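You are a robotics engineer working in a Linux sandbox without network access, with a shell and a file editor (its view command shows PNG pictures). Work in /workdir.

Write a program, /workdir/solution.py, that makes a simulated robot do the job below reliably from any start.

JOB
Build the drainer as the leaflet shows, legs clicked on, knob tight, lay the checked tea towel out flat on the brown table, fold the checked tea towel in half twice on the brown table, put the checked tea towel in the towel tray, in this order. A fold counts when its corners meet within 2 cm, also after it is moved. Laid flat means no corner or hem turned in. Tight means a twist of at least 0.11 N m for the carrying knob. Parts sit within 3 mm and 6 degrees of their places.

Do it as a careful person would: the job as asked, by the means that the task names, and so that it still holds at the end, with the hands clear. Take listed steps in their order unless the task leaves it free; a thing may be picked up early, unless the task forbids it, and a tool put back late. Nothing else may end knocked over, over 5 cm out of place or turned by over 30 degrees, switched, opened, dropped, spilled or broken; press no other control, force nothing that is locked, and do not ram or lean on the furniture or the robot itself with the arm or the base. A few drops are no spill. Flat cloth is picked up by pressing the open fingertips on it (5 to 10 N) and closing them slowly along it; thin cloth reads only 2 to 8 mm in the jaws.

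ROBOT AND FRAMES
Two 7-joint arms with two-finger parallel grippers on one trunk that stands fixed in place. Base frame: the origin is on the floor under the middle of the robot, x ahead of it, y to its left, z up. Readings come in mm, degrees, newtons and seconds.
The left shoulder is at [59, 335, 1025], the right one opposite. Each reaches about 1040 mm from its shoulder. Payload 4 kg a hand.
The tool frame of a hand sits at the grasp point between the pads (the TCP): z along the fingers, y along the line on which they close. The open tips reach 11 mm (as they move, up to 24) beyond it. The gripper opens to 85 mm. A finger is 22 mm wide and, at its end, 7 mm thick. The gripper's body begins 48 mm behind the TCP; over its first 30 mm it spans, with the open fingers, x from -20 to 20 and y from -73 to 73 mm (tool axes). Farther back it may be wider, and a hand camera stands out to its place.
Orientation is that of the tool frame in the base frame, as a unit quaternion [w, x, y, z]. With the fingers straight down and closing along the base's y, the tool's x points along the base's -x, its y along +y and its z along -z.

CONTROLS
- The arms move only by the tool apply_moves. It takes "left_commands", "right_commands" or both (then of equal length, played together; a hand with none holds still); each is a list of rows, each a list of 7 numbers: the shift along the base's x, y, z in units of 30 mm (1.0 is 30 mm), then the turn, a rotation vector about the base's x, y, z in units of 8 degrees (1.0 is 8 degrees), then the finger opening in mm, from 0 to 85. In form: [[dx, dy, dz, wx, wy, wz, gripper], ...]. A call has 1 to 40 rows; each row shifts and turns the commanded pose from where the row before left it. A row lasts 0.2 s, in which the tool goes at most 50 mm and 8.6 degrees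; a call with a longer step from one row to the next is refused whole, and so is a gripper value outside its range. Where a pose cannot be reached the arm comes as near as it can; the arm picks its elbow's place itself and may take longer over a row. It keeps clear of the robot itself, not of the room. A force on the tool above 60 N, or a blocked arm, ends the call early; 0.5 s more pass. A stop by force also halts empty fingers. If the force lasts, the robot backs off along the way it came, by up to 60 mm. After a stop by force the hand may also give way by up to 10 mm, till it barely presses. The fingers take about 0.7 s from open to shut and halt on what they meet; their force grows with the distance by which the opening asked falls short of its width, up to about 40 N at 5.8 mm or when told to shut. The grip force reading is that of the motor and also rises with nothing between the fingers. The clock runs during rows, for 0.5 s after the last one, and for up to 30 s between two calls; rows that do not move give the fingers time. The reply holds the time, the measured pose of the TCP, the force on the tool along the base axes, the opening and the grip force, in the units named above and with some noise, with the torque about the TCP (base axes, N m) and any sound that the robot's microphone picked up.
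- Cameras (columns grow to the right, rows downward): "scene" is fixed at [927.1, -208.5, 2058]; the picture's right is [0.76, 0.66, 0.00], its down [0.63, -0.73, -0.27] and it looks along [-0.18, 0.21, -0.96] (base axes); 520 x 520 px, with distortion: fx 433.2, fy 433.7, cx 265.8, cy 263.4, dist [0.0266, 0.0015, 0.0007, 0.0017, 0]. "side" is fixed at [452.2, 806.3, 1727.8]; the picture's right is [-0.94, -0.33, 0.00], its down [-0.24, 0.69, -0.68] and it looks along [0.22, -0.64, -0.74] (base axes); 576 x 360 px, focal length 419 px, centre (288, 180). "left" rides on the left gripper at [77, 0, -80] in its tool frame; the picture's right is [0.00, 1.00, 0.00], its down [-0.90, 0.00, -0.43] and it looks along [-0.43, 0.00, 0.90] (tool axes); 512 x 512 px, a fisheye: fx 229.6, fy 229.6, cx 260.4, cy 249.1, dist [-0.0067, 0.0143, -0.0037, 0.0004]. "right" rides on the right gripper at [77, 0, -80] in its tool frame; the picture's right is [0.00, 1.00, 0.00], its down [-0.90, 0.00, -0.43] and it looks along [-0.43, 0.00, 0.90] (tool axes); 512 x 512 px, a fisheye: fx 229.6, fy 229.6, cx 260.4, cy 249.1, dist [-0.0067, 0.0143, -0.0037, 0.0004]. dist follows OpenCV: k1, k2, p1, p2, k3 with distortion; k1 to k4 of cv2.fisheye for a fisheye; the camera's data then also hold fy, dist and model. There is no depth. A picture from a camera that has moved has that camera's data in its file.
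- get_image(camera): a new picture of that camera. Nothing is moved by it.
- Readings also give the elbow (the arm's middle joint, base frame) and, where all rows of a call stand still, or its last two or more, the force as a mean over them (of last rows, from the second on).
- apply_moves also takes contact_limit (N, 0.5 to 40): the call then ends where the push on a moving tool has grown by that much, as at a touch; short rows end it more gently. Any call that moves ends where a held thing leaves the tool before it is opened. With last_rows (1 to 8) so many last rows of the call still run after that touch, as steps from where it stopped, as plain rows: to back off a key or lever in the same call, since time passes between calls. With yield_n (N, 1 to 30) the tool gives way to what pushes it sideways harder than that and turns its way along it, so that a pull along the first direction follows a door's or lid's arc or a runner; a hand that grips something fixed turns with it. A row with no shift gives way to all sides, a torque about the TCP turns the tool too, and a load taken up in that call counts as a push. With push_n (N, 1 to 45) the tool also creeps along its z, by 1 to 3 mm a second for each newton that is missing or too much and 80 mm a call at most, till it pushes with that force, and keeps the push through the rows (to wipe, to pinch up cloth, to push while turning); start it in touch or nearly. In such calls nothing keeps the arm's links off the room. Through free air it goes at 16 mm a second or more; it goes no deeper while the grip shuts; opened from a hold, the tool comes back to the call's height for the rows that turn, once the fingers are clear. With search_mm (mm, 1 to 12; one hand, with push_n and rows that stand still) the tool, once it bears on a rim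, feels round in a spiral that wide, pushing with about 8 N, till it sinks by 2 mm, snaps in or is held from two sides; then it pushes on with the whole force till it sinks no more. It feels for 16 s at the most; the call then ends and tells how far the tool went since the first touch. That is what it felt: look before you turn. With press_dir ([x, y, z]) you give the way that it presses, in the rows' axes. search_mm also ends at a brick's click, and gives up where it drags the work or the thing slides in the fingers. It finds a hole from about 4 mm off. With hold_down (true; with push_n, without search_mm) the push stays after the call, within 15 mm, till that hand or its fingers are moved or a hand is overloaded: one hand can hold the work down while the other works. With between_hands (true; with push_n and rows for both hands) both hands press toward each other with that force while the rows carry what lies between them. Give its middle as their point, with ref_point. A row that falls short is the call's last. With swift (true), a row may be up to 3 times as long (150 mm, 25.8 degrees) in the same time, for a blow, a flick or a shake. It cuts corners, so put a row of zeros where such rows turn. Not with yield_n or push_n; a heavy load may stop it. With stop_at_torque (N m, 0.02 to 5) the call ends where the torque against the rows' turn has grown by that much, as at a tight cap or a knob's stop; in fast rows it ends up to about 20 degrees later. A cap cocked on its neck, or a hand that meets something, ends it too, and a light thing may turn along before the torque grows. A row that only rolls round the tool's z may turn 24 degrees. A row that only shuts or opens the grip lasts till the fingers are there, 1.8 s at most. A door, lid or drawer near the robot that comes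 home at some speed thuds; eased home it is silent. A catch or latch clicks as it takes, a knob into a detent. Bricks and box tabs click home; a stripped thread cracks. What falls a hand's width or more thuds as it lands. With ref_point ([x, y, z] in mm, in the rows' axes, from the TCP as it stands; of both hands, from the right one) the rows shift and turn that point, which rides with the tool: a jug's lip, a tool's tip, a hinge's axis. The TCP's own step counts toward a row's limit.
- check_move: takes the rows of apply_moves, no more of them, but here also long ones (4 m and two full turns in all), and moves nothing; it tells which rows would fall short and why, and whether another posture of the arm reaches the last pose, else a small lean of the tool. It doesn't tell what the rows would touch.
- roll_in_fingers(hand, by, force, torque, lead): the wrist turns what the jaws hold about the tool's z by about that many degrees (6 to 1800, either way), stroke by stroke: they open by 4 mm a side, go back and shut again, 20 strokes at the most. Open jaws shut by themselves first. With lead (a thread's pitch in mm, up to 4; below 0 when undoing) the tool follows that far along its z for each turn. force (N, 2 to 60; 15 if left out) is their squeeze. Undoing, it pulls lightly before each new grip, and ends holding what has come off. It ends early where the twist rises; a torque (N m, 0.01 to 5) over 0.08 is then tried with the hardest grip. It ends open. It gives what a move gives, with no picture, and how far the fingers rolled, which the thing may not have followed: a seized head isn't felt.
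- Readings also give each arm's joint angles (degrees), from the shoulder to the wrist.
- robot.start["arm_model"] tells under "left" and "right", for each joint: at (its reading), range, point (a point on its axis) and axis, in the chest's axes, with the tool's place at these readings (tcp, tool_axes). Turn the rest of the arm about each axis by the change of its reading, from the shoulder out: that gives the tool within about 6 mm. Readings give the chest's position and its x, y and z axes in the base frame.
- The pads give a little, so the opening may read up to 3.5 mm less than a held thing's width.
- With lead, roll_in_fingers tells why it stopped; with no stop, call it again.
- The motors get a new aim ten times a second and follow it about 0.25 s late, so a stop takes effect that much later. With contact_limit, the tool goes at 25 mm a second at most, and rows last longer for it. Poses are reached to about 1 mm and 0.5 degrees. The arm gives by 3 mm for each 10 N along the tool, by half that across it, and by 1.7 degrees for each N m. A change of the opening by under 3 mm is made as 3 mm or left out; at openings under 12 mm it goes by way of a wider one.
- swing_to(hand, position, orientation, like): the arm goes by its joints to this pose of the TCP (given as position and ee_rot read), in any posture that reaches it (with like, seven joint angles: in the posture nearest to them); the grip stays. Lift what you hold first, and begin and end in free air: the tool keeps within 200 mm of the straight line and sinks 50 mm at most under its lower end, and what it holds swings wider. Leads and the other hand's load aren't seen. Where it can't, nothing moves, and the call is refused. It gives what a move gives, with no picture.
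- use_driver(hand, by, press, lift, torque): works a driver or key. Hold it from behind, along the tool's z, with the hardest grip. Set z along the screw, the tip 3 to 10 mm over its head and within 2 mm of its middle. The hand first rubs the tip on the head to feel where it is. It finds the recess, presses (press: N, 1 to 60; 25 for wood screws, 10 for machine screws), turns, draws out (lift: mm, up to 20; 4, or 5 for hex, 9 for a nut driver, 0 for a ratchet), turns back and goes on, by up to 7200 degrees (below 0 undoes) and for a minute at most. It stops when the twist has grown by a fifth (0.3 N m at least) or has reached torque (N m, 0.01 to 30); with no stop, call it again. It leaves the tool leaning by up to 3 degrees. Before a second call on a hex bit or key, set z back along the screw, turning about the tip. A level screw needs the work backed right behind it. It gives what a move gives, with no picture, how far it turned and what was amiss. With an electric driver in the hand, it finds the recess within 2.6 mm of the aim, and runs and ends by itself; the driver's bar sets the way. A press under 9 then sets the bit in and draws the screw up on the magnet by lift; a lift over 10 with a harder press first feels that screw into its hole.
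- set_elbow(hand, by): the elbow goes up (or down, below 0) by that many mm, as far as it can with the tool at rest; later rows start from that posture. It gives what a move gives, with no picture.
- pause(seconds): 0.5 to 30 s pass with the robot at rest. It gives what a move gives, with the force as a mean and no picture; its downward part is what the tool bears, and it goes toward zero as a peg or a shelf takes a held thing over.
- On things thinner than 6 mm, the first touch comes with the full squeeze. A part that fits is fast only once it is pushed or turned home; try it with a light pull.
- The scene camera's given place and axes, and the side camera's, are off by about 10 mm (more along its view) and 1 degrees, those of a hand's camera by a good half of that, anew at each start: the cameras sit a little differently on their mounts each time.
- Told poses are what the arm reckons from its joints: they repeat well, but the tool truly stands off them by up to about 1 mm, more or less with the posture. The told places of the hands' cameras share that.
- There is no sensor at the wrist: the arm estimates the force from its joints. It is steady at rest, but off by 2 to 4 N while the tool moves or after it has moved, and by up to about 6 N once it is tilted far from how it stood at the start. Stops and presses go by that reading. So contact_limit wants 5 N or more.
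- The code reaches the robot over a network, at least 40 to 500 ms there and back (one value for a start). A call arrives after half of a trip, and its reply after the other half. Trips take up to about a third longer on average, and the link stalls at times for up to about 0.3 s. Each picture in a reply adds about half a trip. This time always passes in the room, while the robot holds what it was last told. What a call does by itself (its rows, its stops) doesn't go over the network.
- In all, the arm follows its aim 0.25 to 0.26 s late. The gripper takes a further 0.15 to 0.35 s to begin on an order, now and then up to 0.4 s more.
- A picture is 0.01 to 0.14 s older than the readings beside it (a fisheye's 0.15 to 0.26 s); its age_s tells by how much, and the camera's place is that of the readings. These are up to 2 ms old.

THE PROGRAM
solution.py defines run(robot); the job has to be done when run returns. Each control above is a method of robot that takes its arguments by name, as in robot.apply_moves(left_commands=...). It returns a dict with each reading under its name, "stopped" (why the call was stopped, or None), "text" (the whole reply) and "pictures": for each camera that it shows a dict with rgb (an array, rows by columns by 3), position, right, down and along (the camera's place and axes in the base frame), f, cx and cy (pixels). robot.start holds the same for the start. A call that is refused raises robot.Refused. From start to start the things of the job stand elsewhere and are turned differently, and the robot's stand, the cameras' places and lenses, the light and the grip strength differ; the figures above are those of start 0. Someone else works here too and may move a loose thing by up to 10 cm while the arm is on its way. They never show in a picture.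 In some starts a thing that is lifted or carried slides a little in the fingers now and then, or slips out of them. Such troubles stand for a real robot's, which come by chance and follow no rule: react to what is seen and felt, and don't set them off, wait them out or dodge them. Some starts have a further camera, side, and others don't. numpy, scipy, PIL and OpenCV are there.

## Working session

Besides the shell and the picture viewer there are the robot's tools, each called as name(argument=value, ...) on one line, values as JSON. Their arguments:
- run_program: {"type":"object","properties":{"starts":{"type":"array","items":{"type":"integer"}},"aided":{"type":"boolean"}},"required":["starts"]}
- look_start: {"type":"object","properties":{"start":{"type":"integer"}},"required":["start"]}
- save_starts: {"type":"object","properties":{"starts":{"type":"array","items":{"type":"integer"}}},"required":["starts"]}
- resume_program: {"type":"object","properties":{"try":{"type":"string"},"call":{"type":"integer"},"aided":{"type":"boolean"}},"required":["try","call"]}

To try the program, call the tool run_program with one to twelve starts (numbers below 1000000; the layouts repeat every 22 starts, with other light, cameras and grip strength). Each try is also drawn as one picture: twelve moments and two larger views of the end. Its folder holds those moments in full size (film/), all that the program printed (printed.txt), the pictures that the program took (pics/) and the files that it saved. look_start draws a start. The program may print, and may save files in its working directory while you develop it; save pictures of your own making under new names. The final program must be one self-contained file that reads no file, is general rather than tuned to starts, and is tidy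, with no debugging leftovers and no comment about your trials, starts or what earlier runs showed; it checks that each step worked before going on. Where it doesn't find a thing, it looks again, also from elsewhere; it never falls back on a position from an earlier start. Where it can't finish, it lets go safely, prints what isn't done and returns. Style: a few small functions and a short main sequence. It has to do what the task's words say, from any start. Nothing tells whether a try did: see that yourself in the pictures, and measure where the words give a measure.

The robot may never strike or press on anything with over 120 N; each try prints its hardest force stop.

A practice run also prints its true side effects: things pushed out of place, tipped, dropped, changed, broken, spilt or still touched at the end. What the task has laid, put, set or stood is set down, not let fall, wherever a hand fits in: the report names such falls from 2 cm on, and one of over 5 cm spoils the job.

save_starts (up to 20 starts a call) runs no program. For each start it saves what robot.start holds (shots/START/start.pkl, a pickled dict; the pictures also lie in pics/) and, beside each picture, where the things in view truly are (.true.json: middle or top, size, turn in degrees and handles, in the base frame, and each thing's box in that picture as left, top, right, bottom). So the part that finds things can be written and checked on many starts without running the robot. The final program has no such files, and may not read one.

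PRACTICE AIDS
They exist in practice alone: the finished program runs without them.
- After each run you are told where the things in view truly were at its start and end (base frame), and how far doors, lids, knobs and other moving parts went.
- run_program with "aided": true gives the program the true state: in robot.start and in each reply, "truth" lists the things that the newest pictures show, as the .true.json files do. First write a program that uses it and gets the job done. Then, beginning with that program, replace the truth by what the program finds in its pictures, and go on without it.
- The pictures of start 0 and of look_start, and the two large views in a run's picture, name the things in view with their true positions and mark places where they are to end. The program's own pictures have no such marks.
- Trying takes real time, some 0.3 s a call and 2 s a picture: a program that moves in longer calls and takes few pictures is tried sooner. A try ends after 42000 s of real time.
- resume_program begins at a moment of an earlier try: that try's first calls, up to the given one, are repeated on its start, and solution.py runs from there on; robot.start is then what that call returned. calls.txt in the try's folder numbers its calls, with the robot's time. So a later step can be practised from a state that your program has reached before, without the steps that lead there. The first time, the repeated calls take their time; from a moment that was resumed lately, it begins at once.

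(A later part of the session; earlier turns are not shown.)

```bash
cd /workdir && cat src/f_cloth.py
```

```text
# ---------------------------------------------------------------- seeing the towel
# A cover marks the spots of the table's plan that the towel lies on.

TOWEL = np.array([512.0, 369.0])
BITE = 17.0   # how far the fingertips reach in from a hem that is held by its faces
PLAN = grid((440, -600), (1100, 600), TABLE, 2)
SPOTS = PLAN[..., :2]
TABLE_EDGE = Slab("table's edge", "wood", lambda eye: pieces(np.linspace((0, 150, 0), (0, -150, 0), 21)), *[None] * 4)
Layout = namedtuple("Layout", "edge lane free tray")


def lay_of_the_land(arms, drainer):
    """The table's near edge, the middle of the lane between tray and drainer, where a hand has room, and the tray."""
    park(arms, "left")
    tray = calibrate(arms, "right", TRAY)
    right = placed(tray, [(x, TRAY.size[1] / 2, 0) for x in np.array([-0.5, 0.5]) * TRAY.size[0]])[:, 1].max()
    left = placed(drainer, np.array(PEGS) * 82 / 68)[:, 1].min()
    lane = min((left + right) / 2, right + 300)
    for y in (0, -60, 60):
        arms.move({"right": view_pose("right", lane + y)})
        edge, share = fit(arms.picture("right"), TABLE_EDGE, [500, lane + y, TABLE, 0, 0, 0], [0], (14, 5, 2))
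        if share > 0.4:
            free = beside(drainer, PLAN, 68) & (np.abs(outside(tray, PLAN)) > 30)
            return Layout(edge[0], lane, free & (SPOTS[..., 0] > edge[0] + 12) & (SPOTS[..., 0] < 895), tray)
    raise Unfinished("the table's edge is not to be found")


def outside(tray, points):
    """How far points lie outside the tray's rim."""
    return (np.abs((points - tray[:3]) @ stance(tray))[..., :2] - np.divide(TRAY.size, 2)).max(-1)


def view_pose(hand, y, x=555.0):
    return pose_of(hand, (x, y), TABLE + 256, 0, (10, 0))


def overhead(arms, hand):
    return in_reach(hand, raised(arms.aim[hand], OVER_KNOB + 10))


def park_pose(hand):
    return view_pose(hand, 400 * SIDE[hand], 520)


def ready_pose(hand):
    return end_grip(hand, (530, 0, 0), 130, 0, 260, 50)


def park(arms, hand):
    """Take a hand out of the way, its wrist bent down."""
    if arms.reply[hand + "_joint angles"][5] < -20:
        arms.move({hand: [raised(arms.aim[hand], TABLE + 220), ready_pose(hand)]}, 85)
        arms.lift_elbow(hand)
        arms.swing(hand, park_pose(hand), WRIST_DOWN)
    arms.move({hand: [overhead(arms, hand), park_pose(hand)]}, 85)


def cover_seen(arms, hands, y, height):
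    """The towel's cover as the first hand sees it left of `y`, and the last one right of it."""
    pics = [arms.picture(hand) for hand in hands]
    red, white = (np.where(SPOTS[..., 1] > y, *(sample(p, p[tint], PLAN + [0, 0, height]) for p in (pics[0], pics[-1]))) > 0.45
                  for tint in ("red", "white"))
    body = cv2.morphologyEx(cv2.morphologyEx(np.uint8(red), cv2.MORPH_OPEN, disc(1)), cv2.MORPH_CLOSE, disc(7))
    body = cv2.morphologyEx(body | white & cv2.dilate(body, disc(4)), cv2.MORPH_CLOSE, disc(3))
    labels = ndimage.label(ndimage.binary_fill_holes(body))[0]
    return labels == 1 + np.bincount(labels.ravel(), minlength=2)[1:].argmax()


def survey(arms, views, height=2):
    """The towel's cover; `views` gives the y from which each hand looks."""
    for x in (555, 680, 500):
        arms.move({h: [overhead(arms, h), view_pose(h, y, x)] for h, y in views.items()}, 85)
        cover = cover_seen(arms, views, np.mean(list(views.values())), height)
        if cover.sum() > 1500:
            return cover
    raise Unfinished("the towel is not to be found")


def survey_lane(arms, layout):
    return survey(arms, {hand: layout.lane + 150 * SIDE[hand] for hand in HANDS})


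def heading_of(cover):
    """The bearing across the cover's longer side."""
    _, sides, angle = cv2.minAreaRect(SPOTS[cover].astype(np.float32))
    return wrap(angle + 90 * (sides[0] > sides[1]), 180)


def corners_of(cover, heading):
    """Far left, near left, near right and far right, as seen along `heading`."""
    points = SPOTS[cover]
    return np.array([points[np.argmax(points @ unit(heading + turn))] for turn in (45, 135, -135, -45)])


def share_of(cover, size):
    return 4 * cover.sum() / np.prod(size)


def bluntness(cover):
    """The largest share of a disc round a corner that the towel covers: about 0.3 if no corner is turned in."""
    return max(cover[np.linalg.norm(SPOTS - corner, axis=-1) < 28].mean() for corner in corners_of(cover, heading_of(cover)))


def is_rectangle(cover, size, slack):
    """Whether the cover is a full rectangle with sharp corners and sides within `slack` of this size."""
    corners = corners_of(cover, heading_of(cover))
    excess = np.linalg.norm(corners - np.roll(corners, 1, axis=0), axis=1) - np.tile(size, 2)
    full = share_of(cover, size) > 1 - slack / size[1]
    return np.abs(excess).max() < slack and full and bluntness(cover) < 0.33 + slack / 600


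# ---------------------------------------------------------------- handling cloth

def on_table(hand, xy, heading, lean=0.0):
    """The pose, leaning no more than it has to, in which the shut fingertips touch the table."""
    pose = pose_of(hand, xy, TABLE, heading, lean * unit(heading), heading)
    return shifted(pose, z=11 * np.sin(np.radians(np.linalg.norm(pose[4:]))))


def touch_down(arms, poses, opening):
    poses = {hand: shifted(pose, z=3 - tip_loss(opening)) for hand, pose in poses.items()}
    arms.move({h: [raised(arms.aim[h], TABLE + 60), shifted(p, z=70), shifted(p, z=22)] for h, p in poses.items()}, opening)
    arms.move(poses, step=5, contact_limit=8)


def lift(arms, hands, height=70):
    arms.move({hand: [shifted(arms.aim[hand], z=15), shifted(arms.aim[hand], z=height)] for hand in hands}, step=30)


def let_go(arms, hands, opening):
    arms.fingers(hands, [opening])
    lift(arms, hands)


def gripping(arms):
    return [hand for hand in HANDS if arms.opening[hand] == 0 and arms.width(hand) > 0.25]


def tighten(arms):
    """Fingers that have halted on the cloth with little force are told anew to shut."""
    for _ in range(2):
        slack = [hand for hand in gripping(arms) if arms.reply[hand + "_finger_force"] < 20]
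        if slack:
            arms.fingers(slack, [3.2, 0])


def gather(arms, poses, opening, force):
    """Press the open fingertips on the cloth, shut them slowly along it and lift a little."""
    touch_down(arms, poses, opening)
    closing = np.linspace(opening, 0, 4 + int(opening / 12))
    arms.fingers(poses, [opening] * 2 + [*closing, 0], push_n=force, press_dir=DOWN)
    arms.move({hand: shifted(arms.aim[hand], z=20) for hand in poses}, step=10)
    tighten(arms)


def pinch(arms, poses, middle, opening):
    """Take hold of one layer; a hand that misses or takes a wad tries again, wider and nearer the middle."""
    for wider, thickest in ((0, 3.8), (8, 4.6), (16, 30)):
        gather(arms, {h: shifted(p, *(wider * unit(bearing(middle - p[:2])))) for h, p in poses.items()}, opening + wider, 8)
        poses = {hand: pose for hand, pose in poses.items() if not 0.25 < arms.width(hand) < thickest}
        if not poses:
            return True
        arms.move({hand: shifted(arms.aim[hand], z=-15) for hand in poses})
        let_go(arms, poses, opening + wider + 8)
    return False


def press_and_slide(arms, paths, opening):
    """Move the cloth, with all its layers, under the fingertips; the paths have one pose per row."""
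    touch_down(arms, {hand: path[0] for hand, path in paths.items()}, opening)
    arms.play({hand: [(arms.aim[hand] + pose - path[0], opening) for pose in [path[0]] * 2 + [*path, path[-1]]]
               for hand, path in paths.items()}, push_n=10, press_dir=DOWN)
    lift(arms, paths)


def string_out(arms, layout):
    """Put the towel back in the lane with whichever hand still has it."""
    holding = gripping(arms)
    if len(holding) == 2:
        arms.fingers(["left"], [40])
    for hand in holding[-1:]:
        park(arms, HANDS[hand == "left"])
        start = arms.aim[hand][0] - layout.edge, (arms.aim[hand][1] - layout.lane) * SIDE[hand], 400, 15
        way = [start, (start[0], -40, 400, 15), (290, -60, 400, 40), (250, 170, 15, 12)]
        arms.move({hand: [pose_of(hand, (layout.edge + x, layout.lane + y * SIDE[hand]), TABLE + z, 0, (lean, 0))
                          for x, y, z, lean in way]}, step=30)
        let_go(arms, [hand], 40)


def carry_between(arms, layout, headings, way, width):
    """Take the towel, `width` between the hands, along rows of x from the table's edge, height and lean."""
    paths = {h: [pose_of(h, (layout.edge + x, layout.lane + SIDE[h] * width / 2), TABLE + z, headings[h], (lean, 0))
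                 for x, z, lean in way] for h in HANDS}
    arms.move(paths, step=30)
    tighten(arms)
    return len(gripping(arms)) == 2


def apart(arms):
    return np.linalg.norm(arms.aim["left"][:2] - arms.aim["right"][:2])


def spread(arms, width, **options):
    arms.move({hand: shifted(arms.aim[hand], y=SIDE[hand] * (width - apart(arms)) / 2) for hand in HANDS}, **options)
    return apart(arms)


def stretch(arms, least):
    """Draw the hands apart until the cloth is taut, which a second pull confirms; gives the width to hold it at."""
    spread(arms, max(least, apart(arms) + 12), step=12)
    width = spread(arms, TOWEL[0], step=5, contact_limit=5)
    while width < TOWEL[0] - 100 and spread(arms, TOWEL[0], step=5, contact_limit=5) > width + 12:
        width = apart(arms)
    return width - 6


# ---------------------------------------------------------------- laying the towel out

def best_spot(hand, cover, layout, merit, heading, margin=11):
    """The spot of most merit where both fingertips, closing across `heading`, are well on the cloth."""
    depth, across = 2 * ndimage.distance_transform_edt(cover), 10 * unit(heading + 90)
    fits = np.minimum(*(ndimage.shift(depth, s * across, order=1) for s in (1, -1))) >= margin
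    fits &= layout.free & (np.linalg.norm(SPOTS - SHOULDER[hand][:2], axis=-1) < 890)
    if not fits.any():
        raise Unfinished("the towel lies where it cannot be pinched")
    return SPOTS[fits][np.argmax(merit[fits])]


def facing(hand, xy, wanted):
    """The heading nearest to the wanted one in which the hand reaches a spot without leaning far."""
    outward = bearing(xy - SHOULDER[hand][:2])
    return next((h for h in np.linspace(wanted, outward, 10) if np.hypot(*on_table(hand, xy, h)[4:]) < 35), outward)


def take_hold(arms, cover, poses, opening):
    """Pinch with both hands, one after the other where they would be in each other's way."""
    middle, distance = SPOTS[cover].mean(0), np.linalg.norm(poses["left"][:2] - poses["right"][:2])
    if distance > 220:
        return pinch(arms, poses, middle, opening)
    if not pinch(arms, {"left": poses["left"]}, middle, 32):
        return False
    arms.move({"left": arms.aim["left"] + [0, max(10, 135 - distance), 0, 0, 0, -28 * (distance < 170)]})
    return pinch(arms, {"right": poses["right"]}, middle, opening)


def open_heap(arms, layout, cover):
    """Take a heap by its left tip and by the hem at its middle, untwist what is between and lay it down."""
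    heading = heading_of(cover)
    along, depth = SPOTS @ unit(heading + 90), SPOTS @ unit(heading)
    middle = (along[cover].min() + along[cover].max()) / 2
    tip = best_spot("left", cover, layout, along - depth, heading - 15, 7)
    hem = best_spot("right", cover, layout, -depth - 3 * np.abs(along - middle), heading, 8)
    poses = {"left": on_table("left", tip, heading - 15, 20), "right": on_table("right", hem, heading + 45, 12)}
    return take_hold(arms, cover, poses, 36) and draw_over_table(arms, layout, {"left": 0, "right": 135}, -1, 320)


def lay_by_hem(arms, layout, cover, ahead, side):
    """Take the two corners that are far (side 1) or near (side -1) as seen along `ahead`, and lay the towel down."""
    poses, headings = {}, {}
    for hand in HANDS:
        merit = SPOTS @ (SIDE[hand] * unit(ahead + 90) + side * unit(ahead))
        heading = facing(hand, best_spot(hand, cover, layout, merit, ahead), ahead)
        poses[hand] = on_table(hand, best_spot(hand, cover, layout, merit, heading), heading, 12)
        headings[hand] = heading - ahead
    return take_hold(arms, cover, poses, 32) and draw_over_table(arms, layout, headings, side, apart(arms))


def draw_over_table(arms, layout, headings, side, span):
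    """Hang the towel up taut and lay it down, the held hem leading: away over the table's edge, or towards the robot."""
    arms.move({hand: shifted(arms.aim[hand], y=SIDE[hand] * 30 * (apart(arms) < 170), z=60) for hand in HANDS})
    if not carry_between(arms, layout, headings, [(140, 410, 20) if side > 0 else (260, 410, 35)], np.clip(span - 25, 185, 300)):
        return False
    width = stretch(arms, span - 30)
    hang, *way = ([(-45, 410, 10), (-45, 300, 10), (0, 210, 10), (220, 70, 15), (345, 20, 24), (378, 8, 24)] if side > 0
                  else [(400, 430, 55), (380, 380, 52), (360, 340, 48), (100, 90, 25), (5, 14, 20)])
    if len(gripping(arms)) < 2 or not carry_between(arms, layout, headings, [hang], width):
        return False
    arms.fingers(HANDS, [0] * 2)
    if not carry_between(arms, layout, headings, way, width):
        return False
    if side > 0:
        arms.fingers(HANDS, [0] * 2, push_n=7, press_dir=DOWN)
        arms.play({h: [(shifted(arms.aim[h], y=SIDE[h] * 20 * share), 44 * share) for share in (0.2, 0.4, 0.6, 0.8, 1, 1)]
                   for h in HANDS}, push_n=7, press_dir=DOWN)
    let_go(arms, HANDS, 44 if side > 0 else 30)
    return True


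def fetch(arms, layout, cover):
    """Pinch, with the nearer hand, a towel that has come to lie outside the lane."""
    middle = SPOTS[cover].mean(0)
    hand = HANDS[int(middle[1] < layout.lane)]
    heading = bearing(middle - SHOULDER[hand][:2])
    spot = best_spot(hand, cover, layout, -np.linalg.norm(SPOTS - middle, axis=-1), heading)
    park(arms, HANDS[hand == "left"])
    pinch(arms, {hand: shifted(on_table(hand, spot, heading), z=5)}, middle, 40)


def lay_flat(arms, layout, untouched):
    """Lay the towel by its near and its far hem in turn, now and then by a side hem, until it is flat; gives its cover."""
    side = -1
    for attempt in range(18):
        cover = survey_lane(arms, layout)
        heading, stray = heading_of(cover), np.mean(layout.free[cover] & (outside(layout.tray, PLAN[cover]) > 0)) < 0.55
        if is_rectangle(cover, TOWEL, min(22, 11 + attempt)) and abs(heading) < 30 and SPOTS[cover][:, 0].min() > layout.edge - 8:
            return cover
        if abs(heading) > 45 or attempt % 6 == 5:
            side, heading = 1, wrap(heading, 90) - 90
        if untouched and attempt == 0 and side < 0 and share_of(cover, TOWEL) < 0.24:
            laid = open_heap(arms, layout, cover)
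        else:
            laid = fetch(arms, layout, cover) if stray else lay_by_hem(arms, layout, cover, heading, side)
        if laid:
            side = -side
        else:
            string_out(arms, layout)
    raise Unfinished("the towel does not come to lie flat")


# ---------------------------------------------------------------- folding the towel

def fold_lengthwise(arms, layout, cover):
    """Lift the flat towel by the ends of its long middle line and draw it back over the table's edge."""
    far_left, near_left, near_right, far_right = corners_of(cover, heading_of(cover))
    ends = {"left": (far_left + near_left) / 2, "right": (far_right + near_right) / 2}
    middle = (ends["left"] + ends["right"]) / 2
    inward = {hand: bearing(middle - end) for hand, end in ends.items()}
    poses = {hand: on_table(hand, ends[hand] + 13 * unit(inward[hand]), inward[hand]) for hand in HANDS}
    way = [(180, 110, 0), (120, 220, 0), (-40, 220, 0), (-40, 90, 0), (20, 45, 0), (190, 20, 0), (205, 10, 0)]
    if pinch(arms, poses, middle, 36) and carry_between(arms, layout, {h: -90 * SIDE[h] for h in HANDS}, way, apart(arms)):
        let_go(arms, HANDS, 16)
    string_out(arms, layout)


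def turn_strip(arms, layout, cover):
    """Swing the strip a quarter round under the shut fingertips, so that its left end comes near the table's edge."""
    heading = heading_of(cover)
    start, goal = corners_of(cover, heading).mean(0), np.array([layout.edge + TOWEL[0] / 2 + 18, layout.lane - 30])

    def pose(hand, out, lean, towards, share):
        middle = start + (goal - start) * [np.sin(share * np.pi / 2), share ** 3]
        pose = pose_of(hand, middle + out * unit((heading - 90) * (1 - share)), TABLE, towards + 90 * share - 45,
                       lean * (0.3 + 0.7 * share) * unit(towards))
        return shifted(pose, z=13 * np.sin(np.radians(np.hypot(*pose[4:]))))

    press_and_slide(arms, {hand: [pose(hand, *role, share) for share in np.linspace(0, 1, 37)]
                           for hand, *role in (("left", -180, 25, -30), ("right", 165, 42, 20))}, 0.0)


def near_hem(cover):
    """The middle of the cover's near end with the bearing across that end, and half its width."""
    left, right = corners_of(cover, wrap(heading_of(cover), 90))[1:3]
    return np.r_[(left + right) / 2, bearing(left - right) - 90], np.linalg.norm(left - right) / 2


def jut_out(arms, layout, height):
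    """Slide the folded towel until its near end juts squarely over the table's edge; gives that end."""
    park(arms, "left")
    aimed = False
    for _ in range(6):
        hem, half = near_hem(survey(arms, {"right": layout.lane - 50}, height))
        if aimed and hem[0] < layout.edge - 3:
            break
        aimed = hem[0] > layout.edge + 3 and abs(hem[2]) < 12
        goal, inside = (-26, 62) if aimed else (30, 200)
        goal = np.array([layout.edge + goal, np.clip(hem[1], layout.lane - 55, layout.lane - 5), 0])
        way = np.linspace(hem, goal, min(36, 4 + int(np.abs((hem - goal) * (1, 1, 2)).max() / 7)))
        press_and_slide(arms, {"right": [shifted(on_table("right", h[:2] + inside * unit(h[2]), h[2]), z=height) for h in way]}, 85)
    return hem, half


def end_grip(hand, hem, half, ahead, z, pitch):
    """The pose of a hand that comes from the side and behind, with its jaws on the two faces of a hem."""
    tip = placed(np.r_[hem[:2], TABLE, hem[2], 0, 0], [ahead, SIDE[hand] * half, z])
    turn = Rotation.from_euler("ZYZ", [hem[2], pitch, -51 * SIDE[hand]], degrees=True)
    return posed(tip, turn * turn_of([0, 0, 0, 90 * SIDE[hand], 90, 0]), 70 * SIDE[hand])


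def carry_end(arms, hem, half, way, step=30):
    """Take the held end along rows of distance ahead of `hem`, height and pitch."""
    arms.move({hand: [end_grip(hand, hem, half, *row) for row in way] for hand in HANDS}, step=step)
    tighten(arms)


def take_end(arms, layout, height):
    """Take the folded towel by both near corners, with all its layers, and lift them; gives where, and the hands' half span."""
    for _ in range(3):
        hem, half = jut_out(arms, layout, height)
        hem, half = np.array([layout.edge - 6, hem[1], 0]), half - 26
        way = [(half + 66, 15, 90, 40), (half + 60, -6, -8, 15), (half, 0, -8, 15)]
        for hand in HANDS:
            park(arms, hand)
            arms.swing(hand, ready_pose(hand), WRIST_BACK)
        arms.move({hand: [end_grip(hand, hem, *row) for row in way] for hand in HANDS}, 70)
        arms.play({hand: [(end_grip(hand, hem, half, 0, min(height, 34 - 0.6 * w), 15), w) for w in (60, 50, 40, 25, 10, 0, 0)]
                   for hand in HANDS})
        tighten(arms)
        if len(gripping(arms)) == 2:
            carry_end(arms, hem, half, [(2, 25, 25), (20, 110, 45), (20, 280, 50)])
            return hem, half
        arms.fingers(HANDS, [70])
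        arms.move({hand: [end_grip(hand, hem, *row) for row in way[::-1]] for hand in HANDS})
        park(arms, "right")
    raise Unfinished("the folded towel's end cannot be gripped")


def lay_end(arms, hem, half, z):
    """Lay the held end down on `hem` and let go; False if a hand had lost it."""
    carry_end(arms, hem, half, [(BITE, z, 65)], 10)
    held = len(gripping(arms)) == 2
    let_go(arms, HANDS, 26)
    for hand in HANDS:
        park(arms, hand)
    return held


def fold_across(arms, layout):
    """Hang the strip up by one end, draw its lower half on to the table and lay the held end back on the other."""
    edge, half = take_end(arms, layout, 4)
    carry_end(arms, edge, half, [(-40, 525, 50), (-40, 400, 50)])
    carry_end(arms, edge, half, [(5, 290, 55), (150, 250, 55), (370, 250, 55), (285, 250, 55), (175, 140, 57)], 25)
    cover = cover_seen(arms, HANDS[::-1], edge[1], 3) & (SPOTS[..., 0] < edge[0] + 130)
    seen = cover.sum() > 500
    hem = near_hem(cover)[0] if seen else edge + [30, 0, 0]
    for row in ((110, 105, 58), (60, 58, 62)):
        for hand in HANDS:
            arms.lift_elbow(hand)
        carry_end(arms, hem, half, [row], 15)
    return lay_end(arms, hem, half, 15) and seen


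def fold_twice(arms, layout, cover, slack):
    """Fold the flat towel in half twice; False if a fold does not come out even."""
    fold_lengthwise(arms, layout, cover)
    cover = survey_lane(arms, layout)
    if not is_rectangle(cover, TOWEL / [1, 2], slack):
        return False
    turn_strip(arms, layout, cover)
    return fold_across(arms, layout) and is_rectangle(survey(arms, {"right": layout.lane - 50}, 6), TOWEL / 2, slack)


# ---------------------------------------------------------------- putting the towel away

def put_in_tray(arms, layout):
    """Hang the folded towel over the tray's far end and lay it in; False if it does not come to lie there."""
    tray = locate(arms, "right", TRAY, layout.tray, OVER_KNOB + 60, 45.0)
    hem, half = np.r_[placed(tray, [-TOWEL[0] / 4, 0, 0])[:2], tray[3]], take_end(arms, layout, 6)[1]
    carry_end(arms, hem, half, [(120, 310, 25), (228, 300, 15)])
    carry_end(arms, hem, half, [(225, 240, 15), (180, 180, 25), (50, 55, 62)], 20)
    return lay_end(arms, hem, half, 22) and outside(tray, PLAN[survey(arms, {"right": tray[1]}, 10)]).max() < 5


def finish_towel(arms, drainer):
    layout = lay_of_the_land(arms, drainer)
    for attempt in range(4):
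        cover = lay_flat(arms, layout, attempt == 0)
        if fold_twice(arms, layout, cover, 17 + 2 * attempt) and put_in_tray(arms, layout):
            return
    raise Unfinished("the towel does not come to lie evenly folded in the tray")
```

```bash
cd /workdir && cat src/a_head.py src/b_motion.py src/c_camera.py src/z_main.py; cat dev/trace.py dev/ctrace.py dev/clear.py dev/exp8.py lg.sh cl.sh
```

```text
from collections import namedtuple

import cv2
import numpy as np
from scipy import ndimage, optimize
from scipy.spatial.transform import Rotation

HANDS = ("left", "right")
SIDE = {"left": 1, "right": -1}
SHOULDER = {hand: np.array([59.0, 335.0 * SIDE[hand], 1025.0]) for hand in HANDS}
FINGERS_DOWN = Rotation.from_quat([0, 1, 0, 0])
DOWN = [0, 0, -1]
TIP = 24.0            # from the TCP to the shut fingertips
HAND_LENGTH = 333.5   # from the wrist to the shut fingertips
REACH = 710.0         # from the shoulder to the wrist
WRIST_DOWN = [15, 22, 20, 90, -10, 68, 0]   # joint angles of two postures with the elbow up
WRIST_BACK = [-5, 25, 0, 112, 100, -60, 5]
TABLE = 740.0
OVER_CUPS = TABLE + 110
OVER_KNOB = TABLE + 175


class Unfinished(Exception):
    """A step cannot be done."""


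class Lost(Exception):
    """A part is not where it should be: it has left the fingers, or none is standing."""


# ---------------------------------------------------------------- motion
# A pose holds the place of the shut fingertips, the hand's yaw, and its lean:
# a level vector that points where the fingers point, as long as the angle.

def unit(degrees):
    return np.array([np.cos(np.radians(degrees)), np.sin(np.radians(degrees))])


def bearing(v):
    return np.degrees(np.arctan2(v[1], v[0]))


def wrap(degrees, period=360.0):
    return (degrees + period / 2) % period - period / 2


def leaning(lean):
    return Rotation.from_rotvec([lean[1], -lean[0], 0], degrees=True)


def turn_of(pose):
    return leaning(pose[4:6]) * Rotation.from_euler("z", pose[3], degrees=True) * FINGERS_DOWN


def posed(tip, turn, rough_yaw):
    """The pose with this turn; its yaw is the one within half a turn of `rough_yaw`."""
    along = turn.apply([0, 0, 1])
    lean = unit(bearing(along)) * np.degrees(np.arccos(np.clip(-along[2], -1, 1)))
    yaw = bearing((leaning(lean).inv() * turn).apply([-1, 0, 0]))
    return np.array([*tip, rough_yaw + wrap(yaw - rough_yaw), *lean])


def tip_loss(width):
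    """How much shorter the fingers are at this opening."""
    return np.interp(width, [16, 34, 52, 85], [0, 1, 3.7, 13])


def shifted(pose, x=0.0, y=0.0, z=0.0):
    return pose + np.array([x, y, z, 0, 0, 0])


def raised(pose, z):
    return shifted(pose, z=max(0.0, z - pose[2]))


def reach_needed(hand, pose):
    return np.linalg.norm(pose[:3] - turn_of(pose).apply([0, 0, HAND_LENGTH]) - SHOULDER[hand])


def in_reach(hand, pose, towards=None):
    """The pose, leaning on `towards` (or away from the shoulder) as far as it takes to reach it."""
    way = np.r_[0, 0, 0, 0, unit(bearing(pose[:2] - SHOULDER[hand][:2]) if towards is None else towards)]
    while reach_needed(hand, pose) > REACH and np.linalg.norm(pose[4:]) < 80:
        pose = pose + way
    return pose


def pose_of(hand, xy, z, heading=0.0, lean=(0.0, 0.0), towards=None):
    """A pose in reach with the hand's camera on the side of `heading`."""
    return in_reach(hand, np.array([xy[0], xy[1], z, heading + 180 * SIDE[hand], *lean], float), towards)


class Arms:
    """Plays paths of poses on the two arms and keeps the newest readings."""

    def __init__(self, robot):
        self.robot = robot
        self.carried = None   # the width of the part in the left hand
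        self.opening = {h: float(np.clip(robot.start[h + "_width"], 0, 85)) for h in HANDS}
        self.aim = {h: np.zeros(6) for h in HANDS}
        self.mount = {h: np.zeros(6) for h in HANDS}
        for hand in HANDS:
            forearm = np.array(robot.start[hand + "_position"][:2]) - robot.start[hand + "_elbow"][:2]
            self.aim[hand][3] = bearing(forearm) + SIDE[hand] * (180 - robot.start[hand + "_joint angles"][6])
        self.take(robot.start)

    def pose(self, hand):
        w, x, y, z = self.reply[hand + "_ee_rot"]
        turn = Rotation.from_quat([x, y, z, w])
        return posed(self.reply[hand + "_position"] + turn.apply([0, 0, TIP]), turn, self.aim[hand][3])

    def width(self, hand):
        return self.reply[hand + "_width"]

    def heard(self, sound):
        return any(line.startswith("heard") and sound in line for line in self.reply["text"].splitlines())

    def take(self, reply, exact=False):
        """Note a reply. After a plain move the aim is only nudged towards the noisy reading."""
        self.reply = reply
        for hand in HANDS:
            error = self.pose(hand) - self.aim[hand]
            self.aim[hand] += error * (0.3 if exact and np.abs(error).max() < 2.5 else 1.0)

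    def row(self, hand, pose, opening):
        before, after = turn_of(self.aim[hand]), turn_of(pose)
        shift = pose[:3] - self.aim[hand][:3] - after.apply([0, 0, TIP]) + before.apply([0, 0, TIP])
        turn = (after * before.inv()).as_rotvec(degrees=True)
        self.aim[hand], self.opening[hand] = np.array(pose, float), opening
        shift, turn = shift / max(1, np.linalg.norm(shift) / 49), turn / max(1, np.linalg.norm(turn) / 8.5)
        return [*map(float, shift / 30), *map(float, turn / 8), float(opening)]

    def play(self, tracks, **options):
        """Play one pose and opening per row for each hand; False if that was cut short."""
        for first in range(0, len(next(iter(tracks.values()))), 40):
            yaws = {hand: self.aim[hand][3] for hand in tracks}
            commands = {hand + "_commands": [self.row(hand, *step) for step in track[first:first + 40]]
                        for hand, track in tracks.items()}
            reply = self.robot.apply_moves(**commands, **options)
            for hand in tracks if reply["stopped"] else ():
                self.aim[hand][3] = (self.aim[hand][3] + yaws[hand]) / 2
            self.take(reply, exact=not reply["stopped"] and "push_n" not in options)
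            if self.carried and abs(self.width("left") - self.carried) > 4:
                self.carried = None
                raise Lost
            if reply["stopped"] or "out of reach" in reply["text"]:
                return False
        return True

    def move(self, paths, opening=None, step=45.0, turn=8.0, **options):
        """Move each hand in `paths` through its poses, the hands keeping pace with each other."""
        paths = {h: [self.aim[h], *np.atleast_2d(p)] for h, p in paths.items()}
        tracks = {h: [] for h in paths}
        for k in range(1, len(next(iter(paths.values())))):
            spans = [p[k] - p[k - 1] for p in paths.values()]
            rows = max(max(np.linalg.norm(s[:3]) / step, np.linalg.norm(s[3:]) / turn) for s in spans)
            shares = np.linspace(0, 1, max(1, int(np.ceil(rows))) + 1)[1:]
            for (hand, path), span in zip(paths.items(), spans):
                width = self.opening[hand] if opening is None else opening
                tracks[hand] += [(path[k - 1] + s * span, width) for s in shares]
        return self.play(tracks, **options)

    def swing(self, hand, pose, posture):
        """Go to a pose in free air: by the joints, to the posture nearest to the given one, or else straight."""
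        turn = turn_of(pose)
        try:
            reply = self.robot.swing_to(hand=hand, position=(pose[:3] - turn.apply([0, 0, TIP])).tolist(),
                                        orientation=np.roll(turn.as_quat(), 1).tolist(), like=posture)
        except self.robot.Refused:
            self.move({hand: pose})
        else:
            self.aim[hand] = pose.copy()
            self.take(reply)

    def lift_elbow(self, hand):
        self.take(self.robot.set_elbow(hand=hand, by=300), exact=True)

    def fingers(self, hands, openings, **options):
        """Stand still while the fingers go through these openings, one per row."""
        return self.play({h: [(self.aim[h].copy(), w) for w in openings] for h in hands}, **options)

    def picture(self, hand):
        self.robot.pause(seconds=0.5)
        pic = remounted(self.robot.get_image(camera=hand)["pictures"][hand], self.mount[hand])
        return dict(pic, **tints(pic))


# ---------------------------------------------------------------- cameras

def project(pic, points):
    """Pixels (column, row) of points in the base frame, in a hand's fisheye picture."""
    local = (np.asarray(points, float) - pic["position"]) @ np.array([pic["right"], pic["down"], pic["along"]]).T
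    radius = np.linalg.norm(local[..., :2], axis=-1, keepdims=True) + 1e-9
    angle = np.arctan2(radius, local[..., 2:])
    scale = angle * np.polyval([*pic["dist"][::-1], 1], angle ** 2) / radius
    return local[..., :2] * scale * [pic["f"], pic["fy"]] + [pic["cx"], pic["cy"]]


def remounted(pic, mount):
    """The picture with its camera shifted and turned in its own axes."""
    axes = np.array([pic["right"], pic["down"], pic["along"]])
    right, down, along = Rotation.from_rotvec(mount[3:], degrees=True).as_matrix().T @ axes
    return dict(pic, position=pic["position"] + mount[:3] @ axes, right=right, down=down, along=along)


def read(image, pixels):
    return ndimage.map_coordinates(image, [pixels[..., 1], pixels[..., 0]], order=1, cval=np.nan)


def sample(pic, image, points):
    return read(image, project(pic, points))


def grid(low, high, z, grain):
    x, y = np.meshgrid(np.arange(low[0], high[0], grain), np.arange(low[1], high[1], grain), indexing="ij")
    return np.stack([x, y, np.full(x.shape, float(z))], -1)


def disc(radius):
    return cv2.getStructuringElement(cv2.MORPH_ELLIPSE, (2 * int(radius) + 1,) * 2)


def tints(pic):
    """Images that are about 1 on things of a colour and 0 on the table's wood; nan where the gripper may be."""
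    rgb = cv2.GaussianBlur(pic["rgb"].astype(np.float32), (0, 0), 0.5) + 4
    warm, yellow = np.moveaxis(np.log(rgb[..., :2] / rgb[..., 1:]), -1, 0)
    wood = (abs(warm - 0.35) < 0.17) & (abs(yellow - 0.27) < 0.15) & (rgb[..., 0] > 60)
    r, g, b = np.moveaxis(rgb / np.median(rgb[wood], axis=0), -1, 0)
    green = np.clip(np.log(g / r) * 2 - 0.9, 0, 1) * (b < 1.35 * g)
    no_cup = 1 - cv2.dilate(cv2.morphologyEx(green, cv2.MORPH_CLOSE, disc(4)), disc(1))
    images = {"green": green, "light": (b - 1) / 1.5, "blue": np.minimum(1, np.log(b / g) / 0.7), "wood": 1 + np.log(r / b) / 0.6,
              "yellow": np.clip(np.log(g / b) / 0.35, 0, 1) * np.clip(2 * g - 1, 0, 1),
              "pale": np.clip(np.log(b / r) / 0.35, 0, 1) * np.clip(2 * b - 2, 0, 1) * (1 - green),
              "dark": np.clip(0.6 - 0.92 * r + 0.32 * b + 0.9 * np.log(b / r), 0, 1) * no_cup,
              "red": np.log(r / g) - np.maximum(0, np.log(g / b)), "white": (g - 1) / 1.3 * (r > 1.1)}
    rows, columns = np.indices(r.shape) - np.reshape([pic["cy"], pic["cx"]], (2, 1, 1))
    hidden = (np.hypot(rows, columns) > 1.08 * pic["f"]) | (rows > 0.16 * pic["f"])
    return {name: np.where(hidden, np.nan, image) for name, image in images.items()}


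# ---------------------------------------------------------------- the job

def clear_hands(arms):
    """Set down what a hand still holds, open both and take them out of the way."""
    arms.carried = None
    for hand in HANDS:
        if arms.opening[hand] == 0 and arms.width(hand) > 0.25:
            pose = arms.aim[hand]
            arms.move({hand: np.r_[max(pose[0], 560), pose[1], TABLE + 10, pose[3:]]}, contact_limit=7)
            arms.fingers([hand], [min(85, arms.width(hand) + 16)])
        arms.move({hand: overhead(arms, hand)})
        park(arms, hand)


def run(robot):
    arms = Arms(robot)
    to_do = ["build the drainer", "lay the towel flat, fold it twice and put it in the tray"]
    try:
        drainer = build_drainer(arms)
        to_do.pop(0)
        finish_towel(arms, drainer)
        to_do.pop(0)
    except (Unfinished, robot.Refused) as trouble:
        print(f"Stopped, as {trouble}. Not done: {'; '.join(to_do)}.")
    clear_hands(arms)


# ---------------------------------------------------------------- DEV ONLY
import functools, json, traceback
LOG = open("log.txt", "w"); DEPTH = [0]; STATE = {'pics': 0, 'truth': {}}
def fmt(x):
    if isinstance(x, (Part, Slab)): return x.name
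    if isinstance(x, Layout): return 'L(%.1f,%.1f,%s)' % (x.edge, x.lane, fmt(x.tray)) if not STATE.get('sv') else ''
    if isinstance(x, np.ndarray): return str(np.round(x, 1).tolist()).replace(' ', '') if x.size < 30 else '<%d>' % x.size
    if isinstance(x, (float, np.floating)): return '%.2f' % x
    if isinstance(x, (tuple, list)): return '(' + ','.join(map(fmt, x)) + ')'
    if isinstance(x, dict): return '{' + ','.join('%s:%s' % (k, fmt(v)) for k, v in x.items()) + '}' if 'rgb' not in x else 'pic'
    return '' if isinstance(x, Arms) else str(x)
def log(*a): print(' ' * DEPTH[0] + ' '.join(map(fmt, a)), file=LOG, flush=True)
def traced(name):
    f = globals()[name]
    @functools.wraps(f)
    def g(*a, **k):
        log('>', name, *a, k or ''); DEPTH[0] += 1
        try: r = f(*a, **k)
        finally: DEPTH[0] -= 1
        if r is not None: log('<', name, r)
        return r
    globals()[name] = g
def valued(name):
    f = globals()[name]
    def g(*a, **k):
        r = f(*a, **k); log('=', name, r); return r
    globals()[name] = g
class Spy:
    def __init__(s, robot): s.r = robot; s.start = robot.start; s.Refused = robot.Refused; s.n = 0; s.t = 0
    def __getattr__(s, name):
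        def call(**k):
            if s.t > STATE.get('cap', 1e9): raise TimeoutError('cap')
            try: r = getattr(s.r, name)(**k)
            except s.Refused as e: log('REFUSED', name, str(e)[:300]); raise
            s.n += 1; s.t = r.get('time') or s.t
            if name == 'get_image':
                STATE['pics'] += 1; T = r.get('truth') or []
                log('#%d' % s.n, 'pic', STATE['pics'], k['camera'])
                for t in T:
                    if 'own_corners' in t and STATE.get('cloth'): log('   towel', np.int32(t['own_corners']).tolist(), 'top', t['top_z'], str(t.get('lies_open')))
                json.dump(T, open('truth%03d.json' % STATE['pics'], 'w'))
            elif name != 'pause':
                extra = [l[:110] for l in r['text'].split('\n') if l and not l.startswith(('time', 'left_', 'right_', 'chest', 'stopped', '(left joints', '(right joints'))]
                opts = {a: b for a, b in k.items() if 'commands' not in a and a not in ('position', 'orientation', 'like')}
                for h in HANDS:
                    if h + '_commands' in k or k.get('hand') == h:
                        log('#%d' % s.n, '%.0fs' % s.t, h[0], np.array(r[h + '_position']), 'w', '%.1f/%.0f' % (r[h + '_width'], r[h + '_finger_force']), 'F', np.array(r[h + '_contact_force']), 'q' + str(np.int32(r[h + '_joint angles']).tolist()).replace(' ', ''), 'e%d' % r[h + '_elbow'][1], opts or '', (r['stopped'] or '')[:130].replace('the force on the tool changed by as much as was asked; the commanded pose now lies on the row', 'TOUCH'), extra or '')
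            return r
        return call
def guarded(robot, body):
    robot = Spy(robot)
    try: body(Arms(robot))
    except Unfinished as e: print('UNFINISHED', e); log('UNFINISHED', e)
    except Exception as e: print('ERROR', repr(e)[:150]); log(traceback.format_exc())
    print('t', robot.t)
for n in 'lay_of_the_land pinch string_out open_heap lay_by_hem draw_over_table fetch lay_flat fold_lengthwise turn_strip jut_out take_end lay_end fold_across fold_twice put_in_tray'.split(): traced(n)
for n in 'stretch near_hem is_rectangle'.split(): valued(n)
def towel_truth(A, tag):
    if 'truth' not in A.robot.start: return
    for cam in ('scene', 'left', 'right'):
        for t in A.robot.get_image(camera=cam).get('truth') or []:
            if 'own_corners' in t:
                E = np.array(t['own_corners'], float); STATE['E'] = E
                log('TRUE', tag, np.int32(E).tolist(), 'top', int(t['top_z']), 'open', str(t['lies_open']), 'gaps', np.int32([np.linalg.norm(E[i] - E[j]) for i in range(4) for j in range(i)]).tolist()); return E
_survey = survey
def survey(arms, views, height=2):
    c = _survey(arms, views, height); STATE['sv'] = STATE.get('sv', 0) + 1; np.savez_compressed('cover%02d.npz' % STATE['sv'], c=c)
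    h = heading_of(c); K = corners_of(c, h)
    log('SURVEY', STATE['sv'], 'pic', STATE['pics'], 'head', h, np.int32(K).tolist(), 'sides', np.int32(np.linalg.norm(K - np.roll(K, 1, 0), axis=1)).tolist(), 'area %.3f' % share_of(c, TOWEL), 'blunt', bluntness(c), 'ymax', SPOTS[c][:, 1].max())
    towel_truth(arms, 'survey'); return c
def after(name):
    f = globals()[name]
    def g(arms, *a, **k):
        r = f(arms, *a, **k); towel_truth(arms, name); return r
    globals()[name] = g
for n in 'gather carry_between carry_end'.split(): after(n)
_tighten = tighten
def tighten(arms):
    if STATE.get('no_tighten'): return
    before = {h: (arms.width(h), arms.reply[h + '_finger_force']) for h in gripping(arms)}; n = arms.robot.n
    _tighten(arms)
    if arms.robot.n > n:
        log('TIGHTEN', before, {h: (arms.width(h), arms.reply[h + '_finger_force']) for h in before})
        STATE['drops'] = STATE.get('drops', 0) + (len(gripping(arms)) < len(before))
        STATE['no_tighten'] = STATE['drops'] > 1
def truth(A, cam='scene'): return A.robot.get_image(camera=cam)['truth']
BASES = [(610,358),(622,393),(617,394),(618,369),(598,336),(610,387),(621,420),(601,355),(610,360),(615,342),(613,371),(612,368),(621,352),(627,373),(608,363),(622,400),(618,418),(616,348),(614,362),(614,406),(614,421),(614,411)]
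def layout_no(robot):
    b = [t for t in robot.start['truth'] if t['name'] == 'drainer base'][0]['centre'][:2]
    return int(np.argmin(np.linalg.norm(np.array(BASES) - b, axis=1)))
def clear_table(A):
    names = ('cutlery cup', 'drainer leg', 'carrying knob', 'marker ring')
    home = {h: pose_of(h, (474, 230 * SIDE[h]), 936, 0, (10, 0)) for h in HANDS}
    A.move(home, swift=True, step=100, turn=24)
    def job(h, t):
        x, y, _ = t['centre']
        az = bearing(np.array([x - 59, y - 335 * SIDE[h]])); lean = max(0, (np.hypot(x - 59, y - 335 * SIDE[h]) - 660) / 5)
        z = {98: 822, 66: 790, 9: 743}[int(max(t['size'][2], 9))] if t.get('tilt', 0) < 30 else 743; w = min(85, t['size'][0] + 18)
        g = pose_of(h, (x, y), z, az * (lean > 0), unit(az) * lean); up = shifted(g, z=861 - g[2] + (45 if z > 800 else 0))
        out = up.copy(); out[0] = 430; out[1] = SIDE[h] * max(y * SIDE[h], 110)
        a = A.aim[h]
        tr = [(a + (up - a) * s, w) for s in (.25, .5, .75, 1)] + [(up + (g - up) * s, w) for s in (.4, .8, 1, 1)] + [(g, 0)] * 3 + [(g + (up - g) * s, 0) for s in (.5, 1)]
        return tr + [(up + (out - up) * s, 0) for s in (.33, .66, 1, 1)] + [(out, w + 5)]
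    T = [t for t in A.robot.start['truth'] if t['name'] in names]
    for sweep in range(3):
        for group in ([t for t in T if t['name'] == names[0]], [t for t in T if t['name'] != names[0]]):
            group.sort(key=lambda t: -t['centre'][1])
            while group:
                a = group.pop(0); far = [t for t in group if a['centre'][1] - t['centre'][1] > 175 and t['centre'][1] < 90 and a['centre'][1] > -60]
                if far:
                    group.remove(far[0]); A.play({'left': job('left', a), 'right': job('right', far[0])}, swift=True)
                else:
                    h = 'left' if a['centre'][1] > 20 else 'right'; o = 'right' if h == 'left' else 'left'; tr = job(h, a); b = A.aim[o].copy()
                    A.play({h: tr, o: [(b + (home[o] - b) * min(1, (i + 1) / 3), A.opening[o]) for i in range(len(tr))]}, swift=True)
        T = [t for t in truth(A) if t['name'] in names and t['centre'][2] > 735 and t['centre'][0] > 495]
        log('left over', A.reply['time'], [(t['name'], t['centre']) for t in T])
        if not T: break
_play, _row = Arms.play, Arms.row
def long_row(self, hand, pose, opening):
    before, after = turn_of(self.aim[hand]), turn_of(pose)
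    shift = pose[:3] - self.aim[hand][:3] - after.apply([0, 0, TIP]) + before.apply([0, 0, TIP])
    turn = (after * before.inv()).as_rotvec(degrees=True)
    self.aim[hand], self.opening[hand] = np.array(pose, float), opening
    return [*map(float, shift / 30), *map(float, turn / 8), float(opening)]
def play(self, tracks, **o):
    Arms.row = long_row if o.get('swift') else _row
    return _play(self, tracks, **o)
Arms.play = play
VARIANTS = dict(A=dict(at=(-99, -71), skew=35, turn=-35, lean=25, hang=280), B=dict(at=(-104, -72), skew=35, turn=-15, lean=40, hang=283),
                C=dict(at=(-104, -32), skew=0, turn=0, lean=25, hang=232), D=dict(at=(-104, 0), skew=0, turn=0, lean=25, hang=232))
def force_drops(which):
    f = globals()['pick_up']
    def g(arms, part, drainer):
        r = f(arms, part, drainer)
        if part in which:
            which.remove(part); log('FORCED DROP', part)
            arms.move({'left': np.r_[640, 170, arms.aim['left'][2] + 20, arms.aim['left'][3], 14, 6]})
            arms.fingers(['left'], [opening_for(part)])
        return r
    globals()['pick_up'] = g
def run(robot):
    k = layout_no(robot)
    def drainer(arms):
        STATE['cap'] = 1300
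        if k == 2: force_drops([LEG, KNOB, CUP])
        build_drainer(arms); clear_hands(arms); print('done')
    def cloth(arms):
        STATE['cap'] = 600
        HOLD.update(VARIANTS[{3: 'A', 14: 'A', 4: 'B', 15: 'B', 5: 'C', 16: 'C', 17: 'D', 19: 'D'}[k]])
        clear_table(arms)
        base = calibrate(arms, 'left', BASE)
        layout = lay_of_the_land(arms, base)
        globals()['lay_of_the_land'] = lambda *a: layout
        if k in (14, 15, 16, 19): globals()['locate'] = lambda *a: np.array([670, -60, 770, 0, 0, 0.])
        finish_towel(arms, base)
        print('done', arms.robot.t); log('DONE')
        lay_flat(arms, layout, False)
        print('flat again')
    guarded(robot, drainer if k in (13, 0, 1, 2) else cloth)
# lg.sh RUN START [from] [to]
grep -v "^ *towel ((788\| pic [0-9]" /workdir/runs/$1_start$2/log.txt | sed -E "s/\((left|right) joints allow[^)]*\)?//; s/\((left|right) j[^)]*$//; s/stopped in row [0-9]+ \((left|right) hand\)://; s/; the commanded pose is now the measured one//; s/,0.0,0.0\]/]/g; s/\.0([],])/\1/g; s/ +$//"
# cl.sh RUN START : compact cloth log
python3 - $1 $2 <<'P'
import re,sys
out=[]
for l in open(f'/workdir/runs/{sys.argv[1]}_start{sys.argv[2]}/log.txt'):
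    l=l.strip()
    if m:=re.match(r'SURVEY (\d+).* sides (\S+) area (\S+) blunt (\S+)',l): out.append(f'\nS{m[1]} {m[2]} a{m[3]} b{m[4]}')
    elif m:=re.match(r'TRUE survey (\S+) top (\d+) open (\S+) gaps (\S+)',l): out.append(f'top{m[2]} g{m[4]}')
    elif m:=re.match(r'TRUE hang.* gaps (\S+)',l): out.append('hang'+m[1])
    elif m:=re.match(r'> lay_by_hem .*> (\S+) (\S+)$',l): out.append(f'|hem{float(m[1]):.0f}/{m[2]}')
    elif m:=re.match(r'> (open_heap|fetch|smooth_strip|fold_lengthwise|lift_strip|grip_overhang|press_and_slide)',l): out.append('|'+m[1].split('_')[0])
    elif m:=re.match(r'= stretch (\d+)',l): out.append('str'+m[1])
    elif m:=re.match(r'< (draw_over_table|lift_strip|pinch|put_in_tray) (False|\(\))',l): out.append(m[1][:5]+'-FAIL')
    elif m:=re.match(r'#\d+ (\d+)s ([lr]) \[(\d+)\S*?,(-?\d+).* w (\S+) F.*push_n:(8|12)',l): out.append(f'{m[2]}({m[3]},{m[4]})')
    elif m:=re.match(r'TIGHTEN (.*)',l): out.append('T'+re.sub(r'left|right|\.\d+(?=\))|[{}:]|0(?=,)','',m[1]).replace(' ','>'))
    elif re.search('DONE|FORCED|UNFIN|Error:|out of reach|overload|above 60',l): out.append('!!'+(l[:8]+'reach' if 'reach' in l else l[:60]))
print(' '.join(out))
P
```

resume_program(try="022_start146", call=123, aided=true)

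```text
start 146: the program ran to its end; ended at 425 s after 114 calls; force stops 0; side effects: cd leg on the floor; cd cup on the floor; cd leg on the floor; cd cup on the floor; cd leg on the floor; cd leg on the floor; picture: runs/024_start146/film.png
truly, at the start (base frame, mm): drainer base middle [608.0, 363.0, 754.0], turned -80.0 degrees; hole plate middle [816.0, 372.0, 755.0], turned -90.0 degrees; cutlery cup middle [722.0, 223.0, 789.0], turned -89.0 degrees; cutlery cup middle [707.0, 136.0, 789.0], turned -73.0 degrees; cutlery cup middle [687.0, 25.0, 789.0], turned -70.0 degrees; cutlery cup middle [683.0, -106.0, 789.0], turned -94.0 degrees; marker ring middle [617.0, -59.0, 744.0], turned -113.0 degrees; drainer leg middle [594.0, 210.0, 773.0], turned -68.0 degrees; drainer leg middle [540.0, 233.0, 773.0], turned -60.0 degrees; drainer leg middle [655.0, 239.0, 773.0], turned -88.0 degrees; drainer leg middle [579.0, 43.0, 773.0], turned -126.0 degrees; carrying knob middle [612.0, 95.0, 773.0], turned -74.0 degrees; checked tea towel middle [820.0, -42.0, 759.0], its own corners [[788.0, -34.0, 741.0], [814.0, -189.0, 741.0], [760.0, 1.0, 767.0], [782.0, 147.0, 746.0]], 17% lying open; brown table top [810.0, -10.0, 740.0], turned -90.0 degrees; towel tray top [695.0, -420.0, 744.0], turned -90.0 degrees; towel tray middle [695.0, -420.0, 755.0], turned -90.0 degrees
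truly, at the end (base frame, mm): drainer base middle [608.0, 363.0, 754.0], turned -80.0 degrees; hole plate middle [816.0, 372.0, 755.0], turned -90.0 degrees; cutlery cup middle [272.0, 120.0, 26.0], turned 176.0 degrees; cutlery cup middle [153.0, 133.0, 72.0], turned 160.0 degrees; cutlery cup middle [147.0, 289.0, 26.0], turned 19.0 degrees; drainer leg middle [487.0, -355.0, 8.0], turned 5.0 degrees; checked tea towel middle [674.0, -424.0, 747.0], its own corners [[549.0, -506.0, 749.0], [544.0, -509.0, 748.0], [545.0, -513.0, 745.0], [555.0, -508.0, 751.0]], 26% lying open; brown table top [810.0, -10.0, 740.0], turned -90.0 degrees; towel tray top [685.0, -418.0, 744.0], turned -89.0 degrees; towel tray middle [685.0, -418.0, 755.0], turned -89.0 degrees; long divider middle [695.0, -706.0, 756.0], turned 0.0 degrees; short divider middle [695.0, -742.0, 756.0], turned 0.0 degrees
True
True
t 425.0
```

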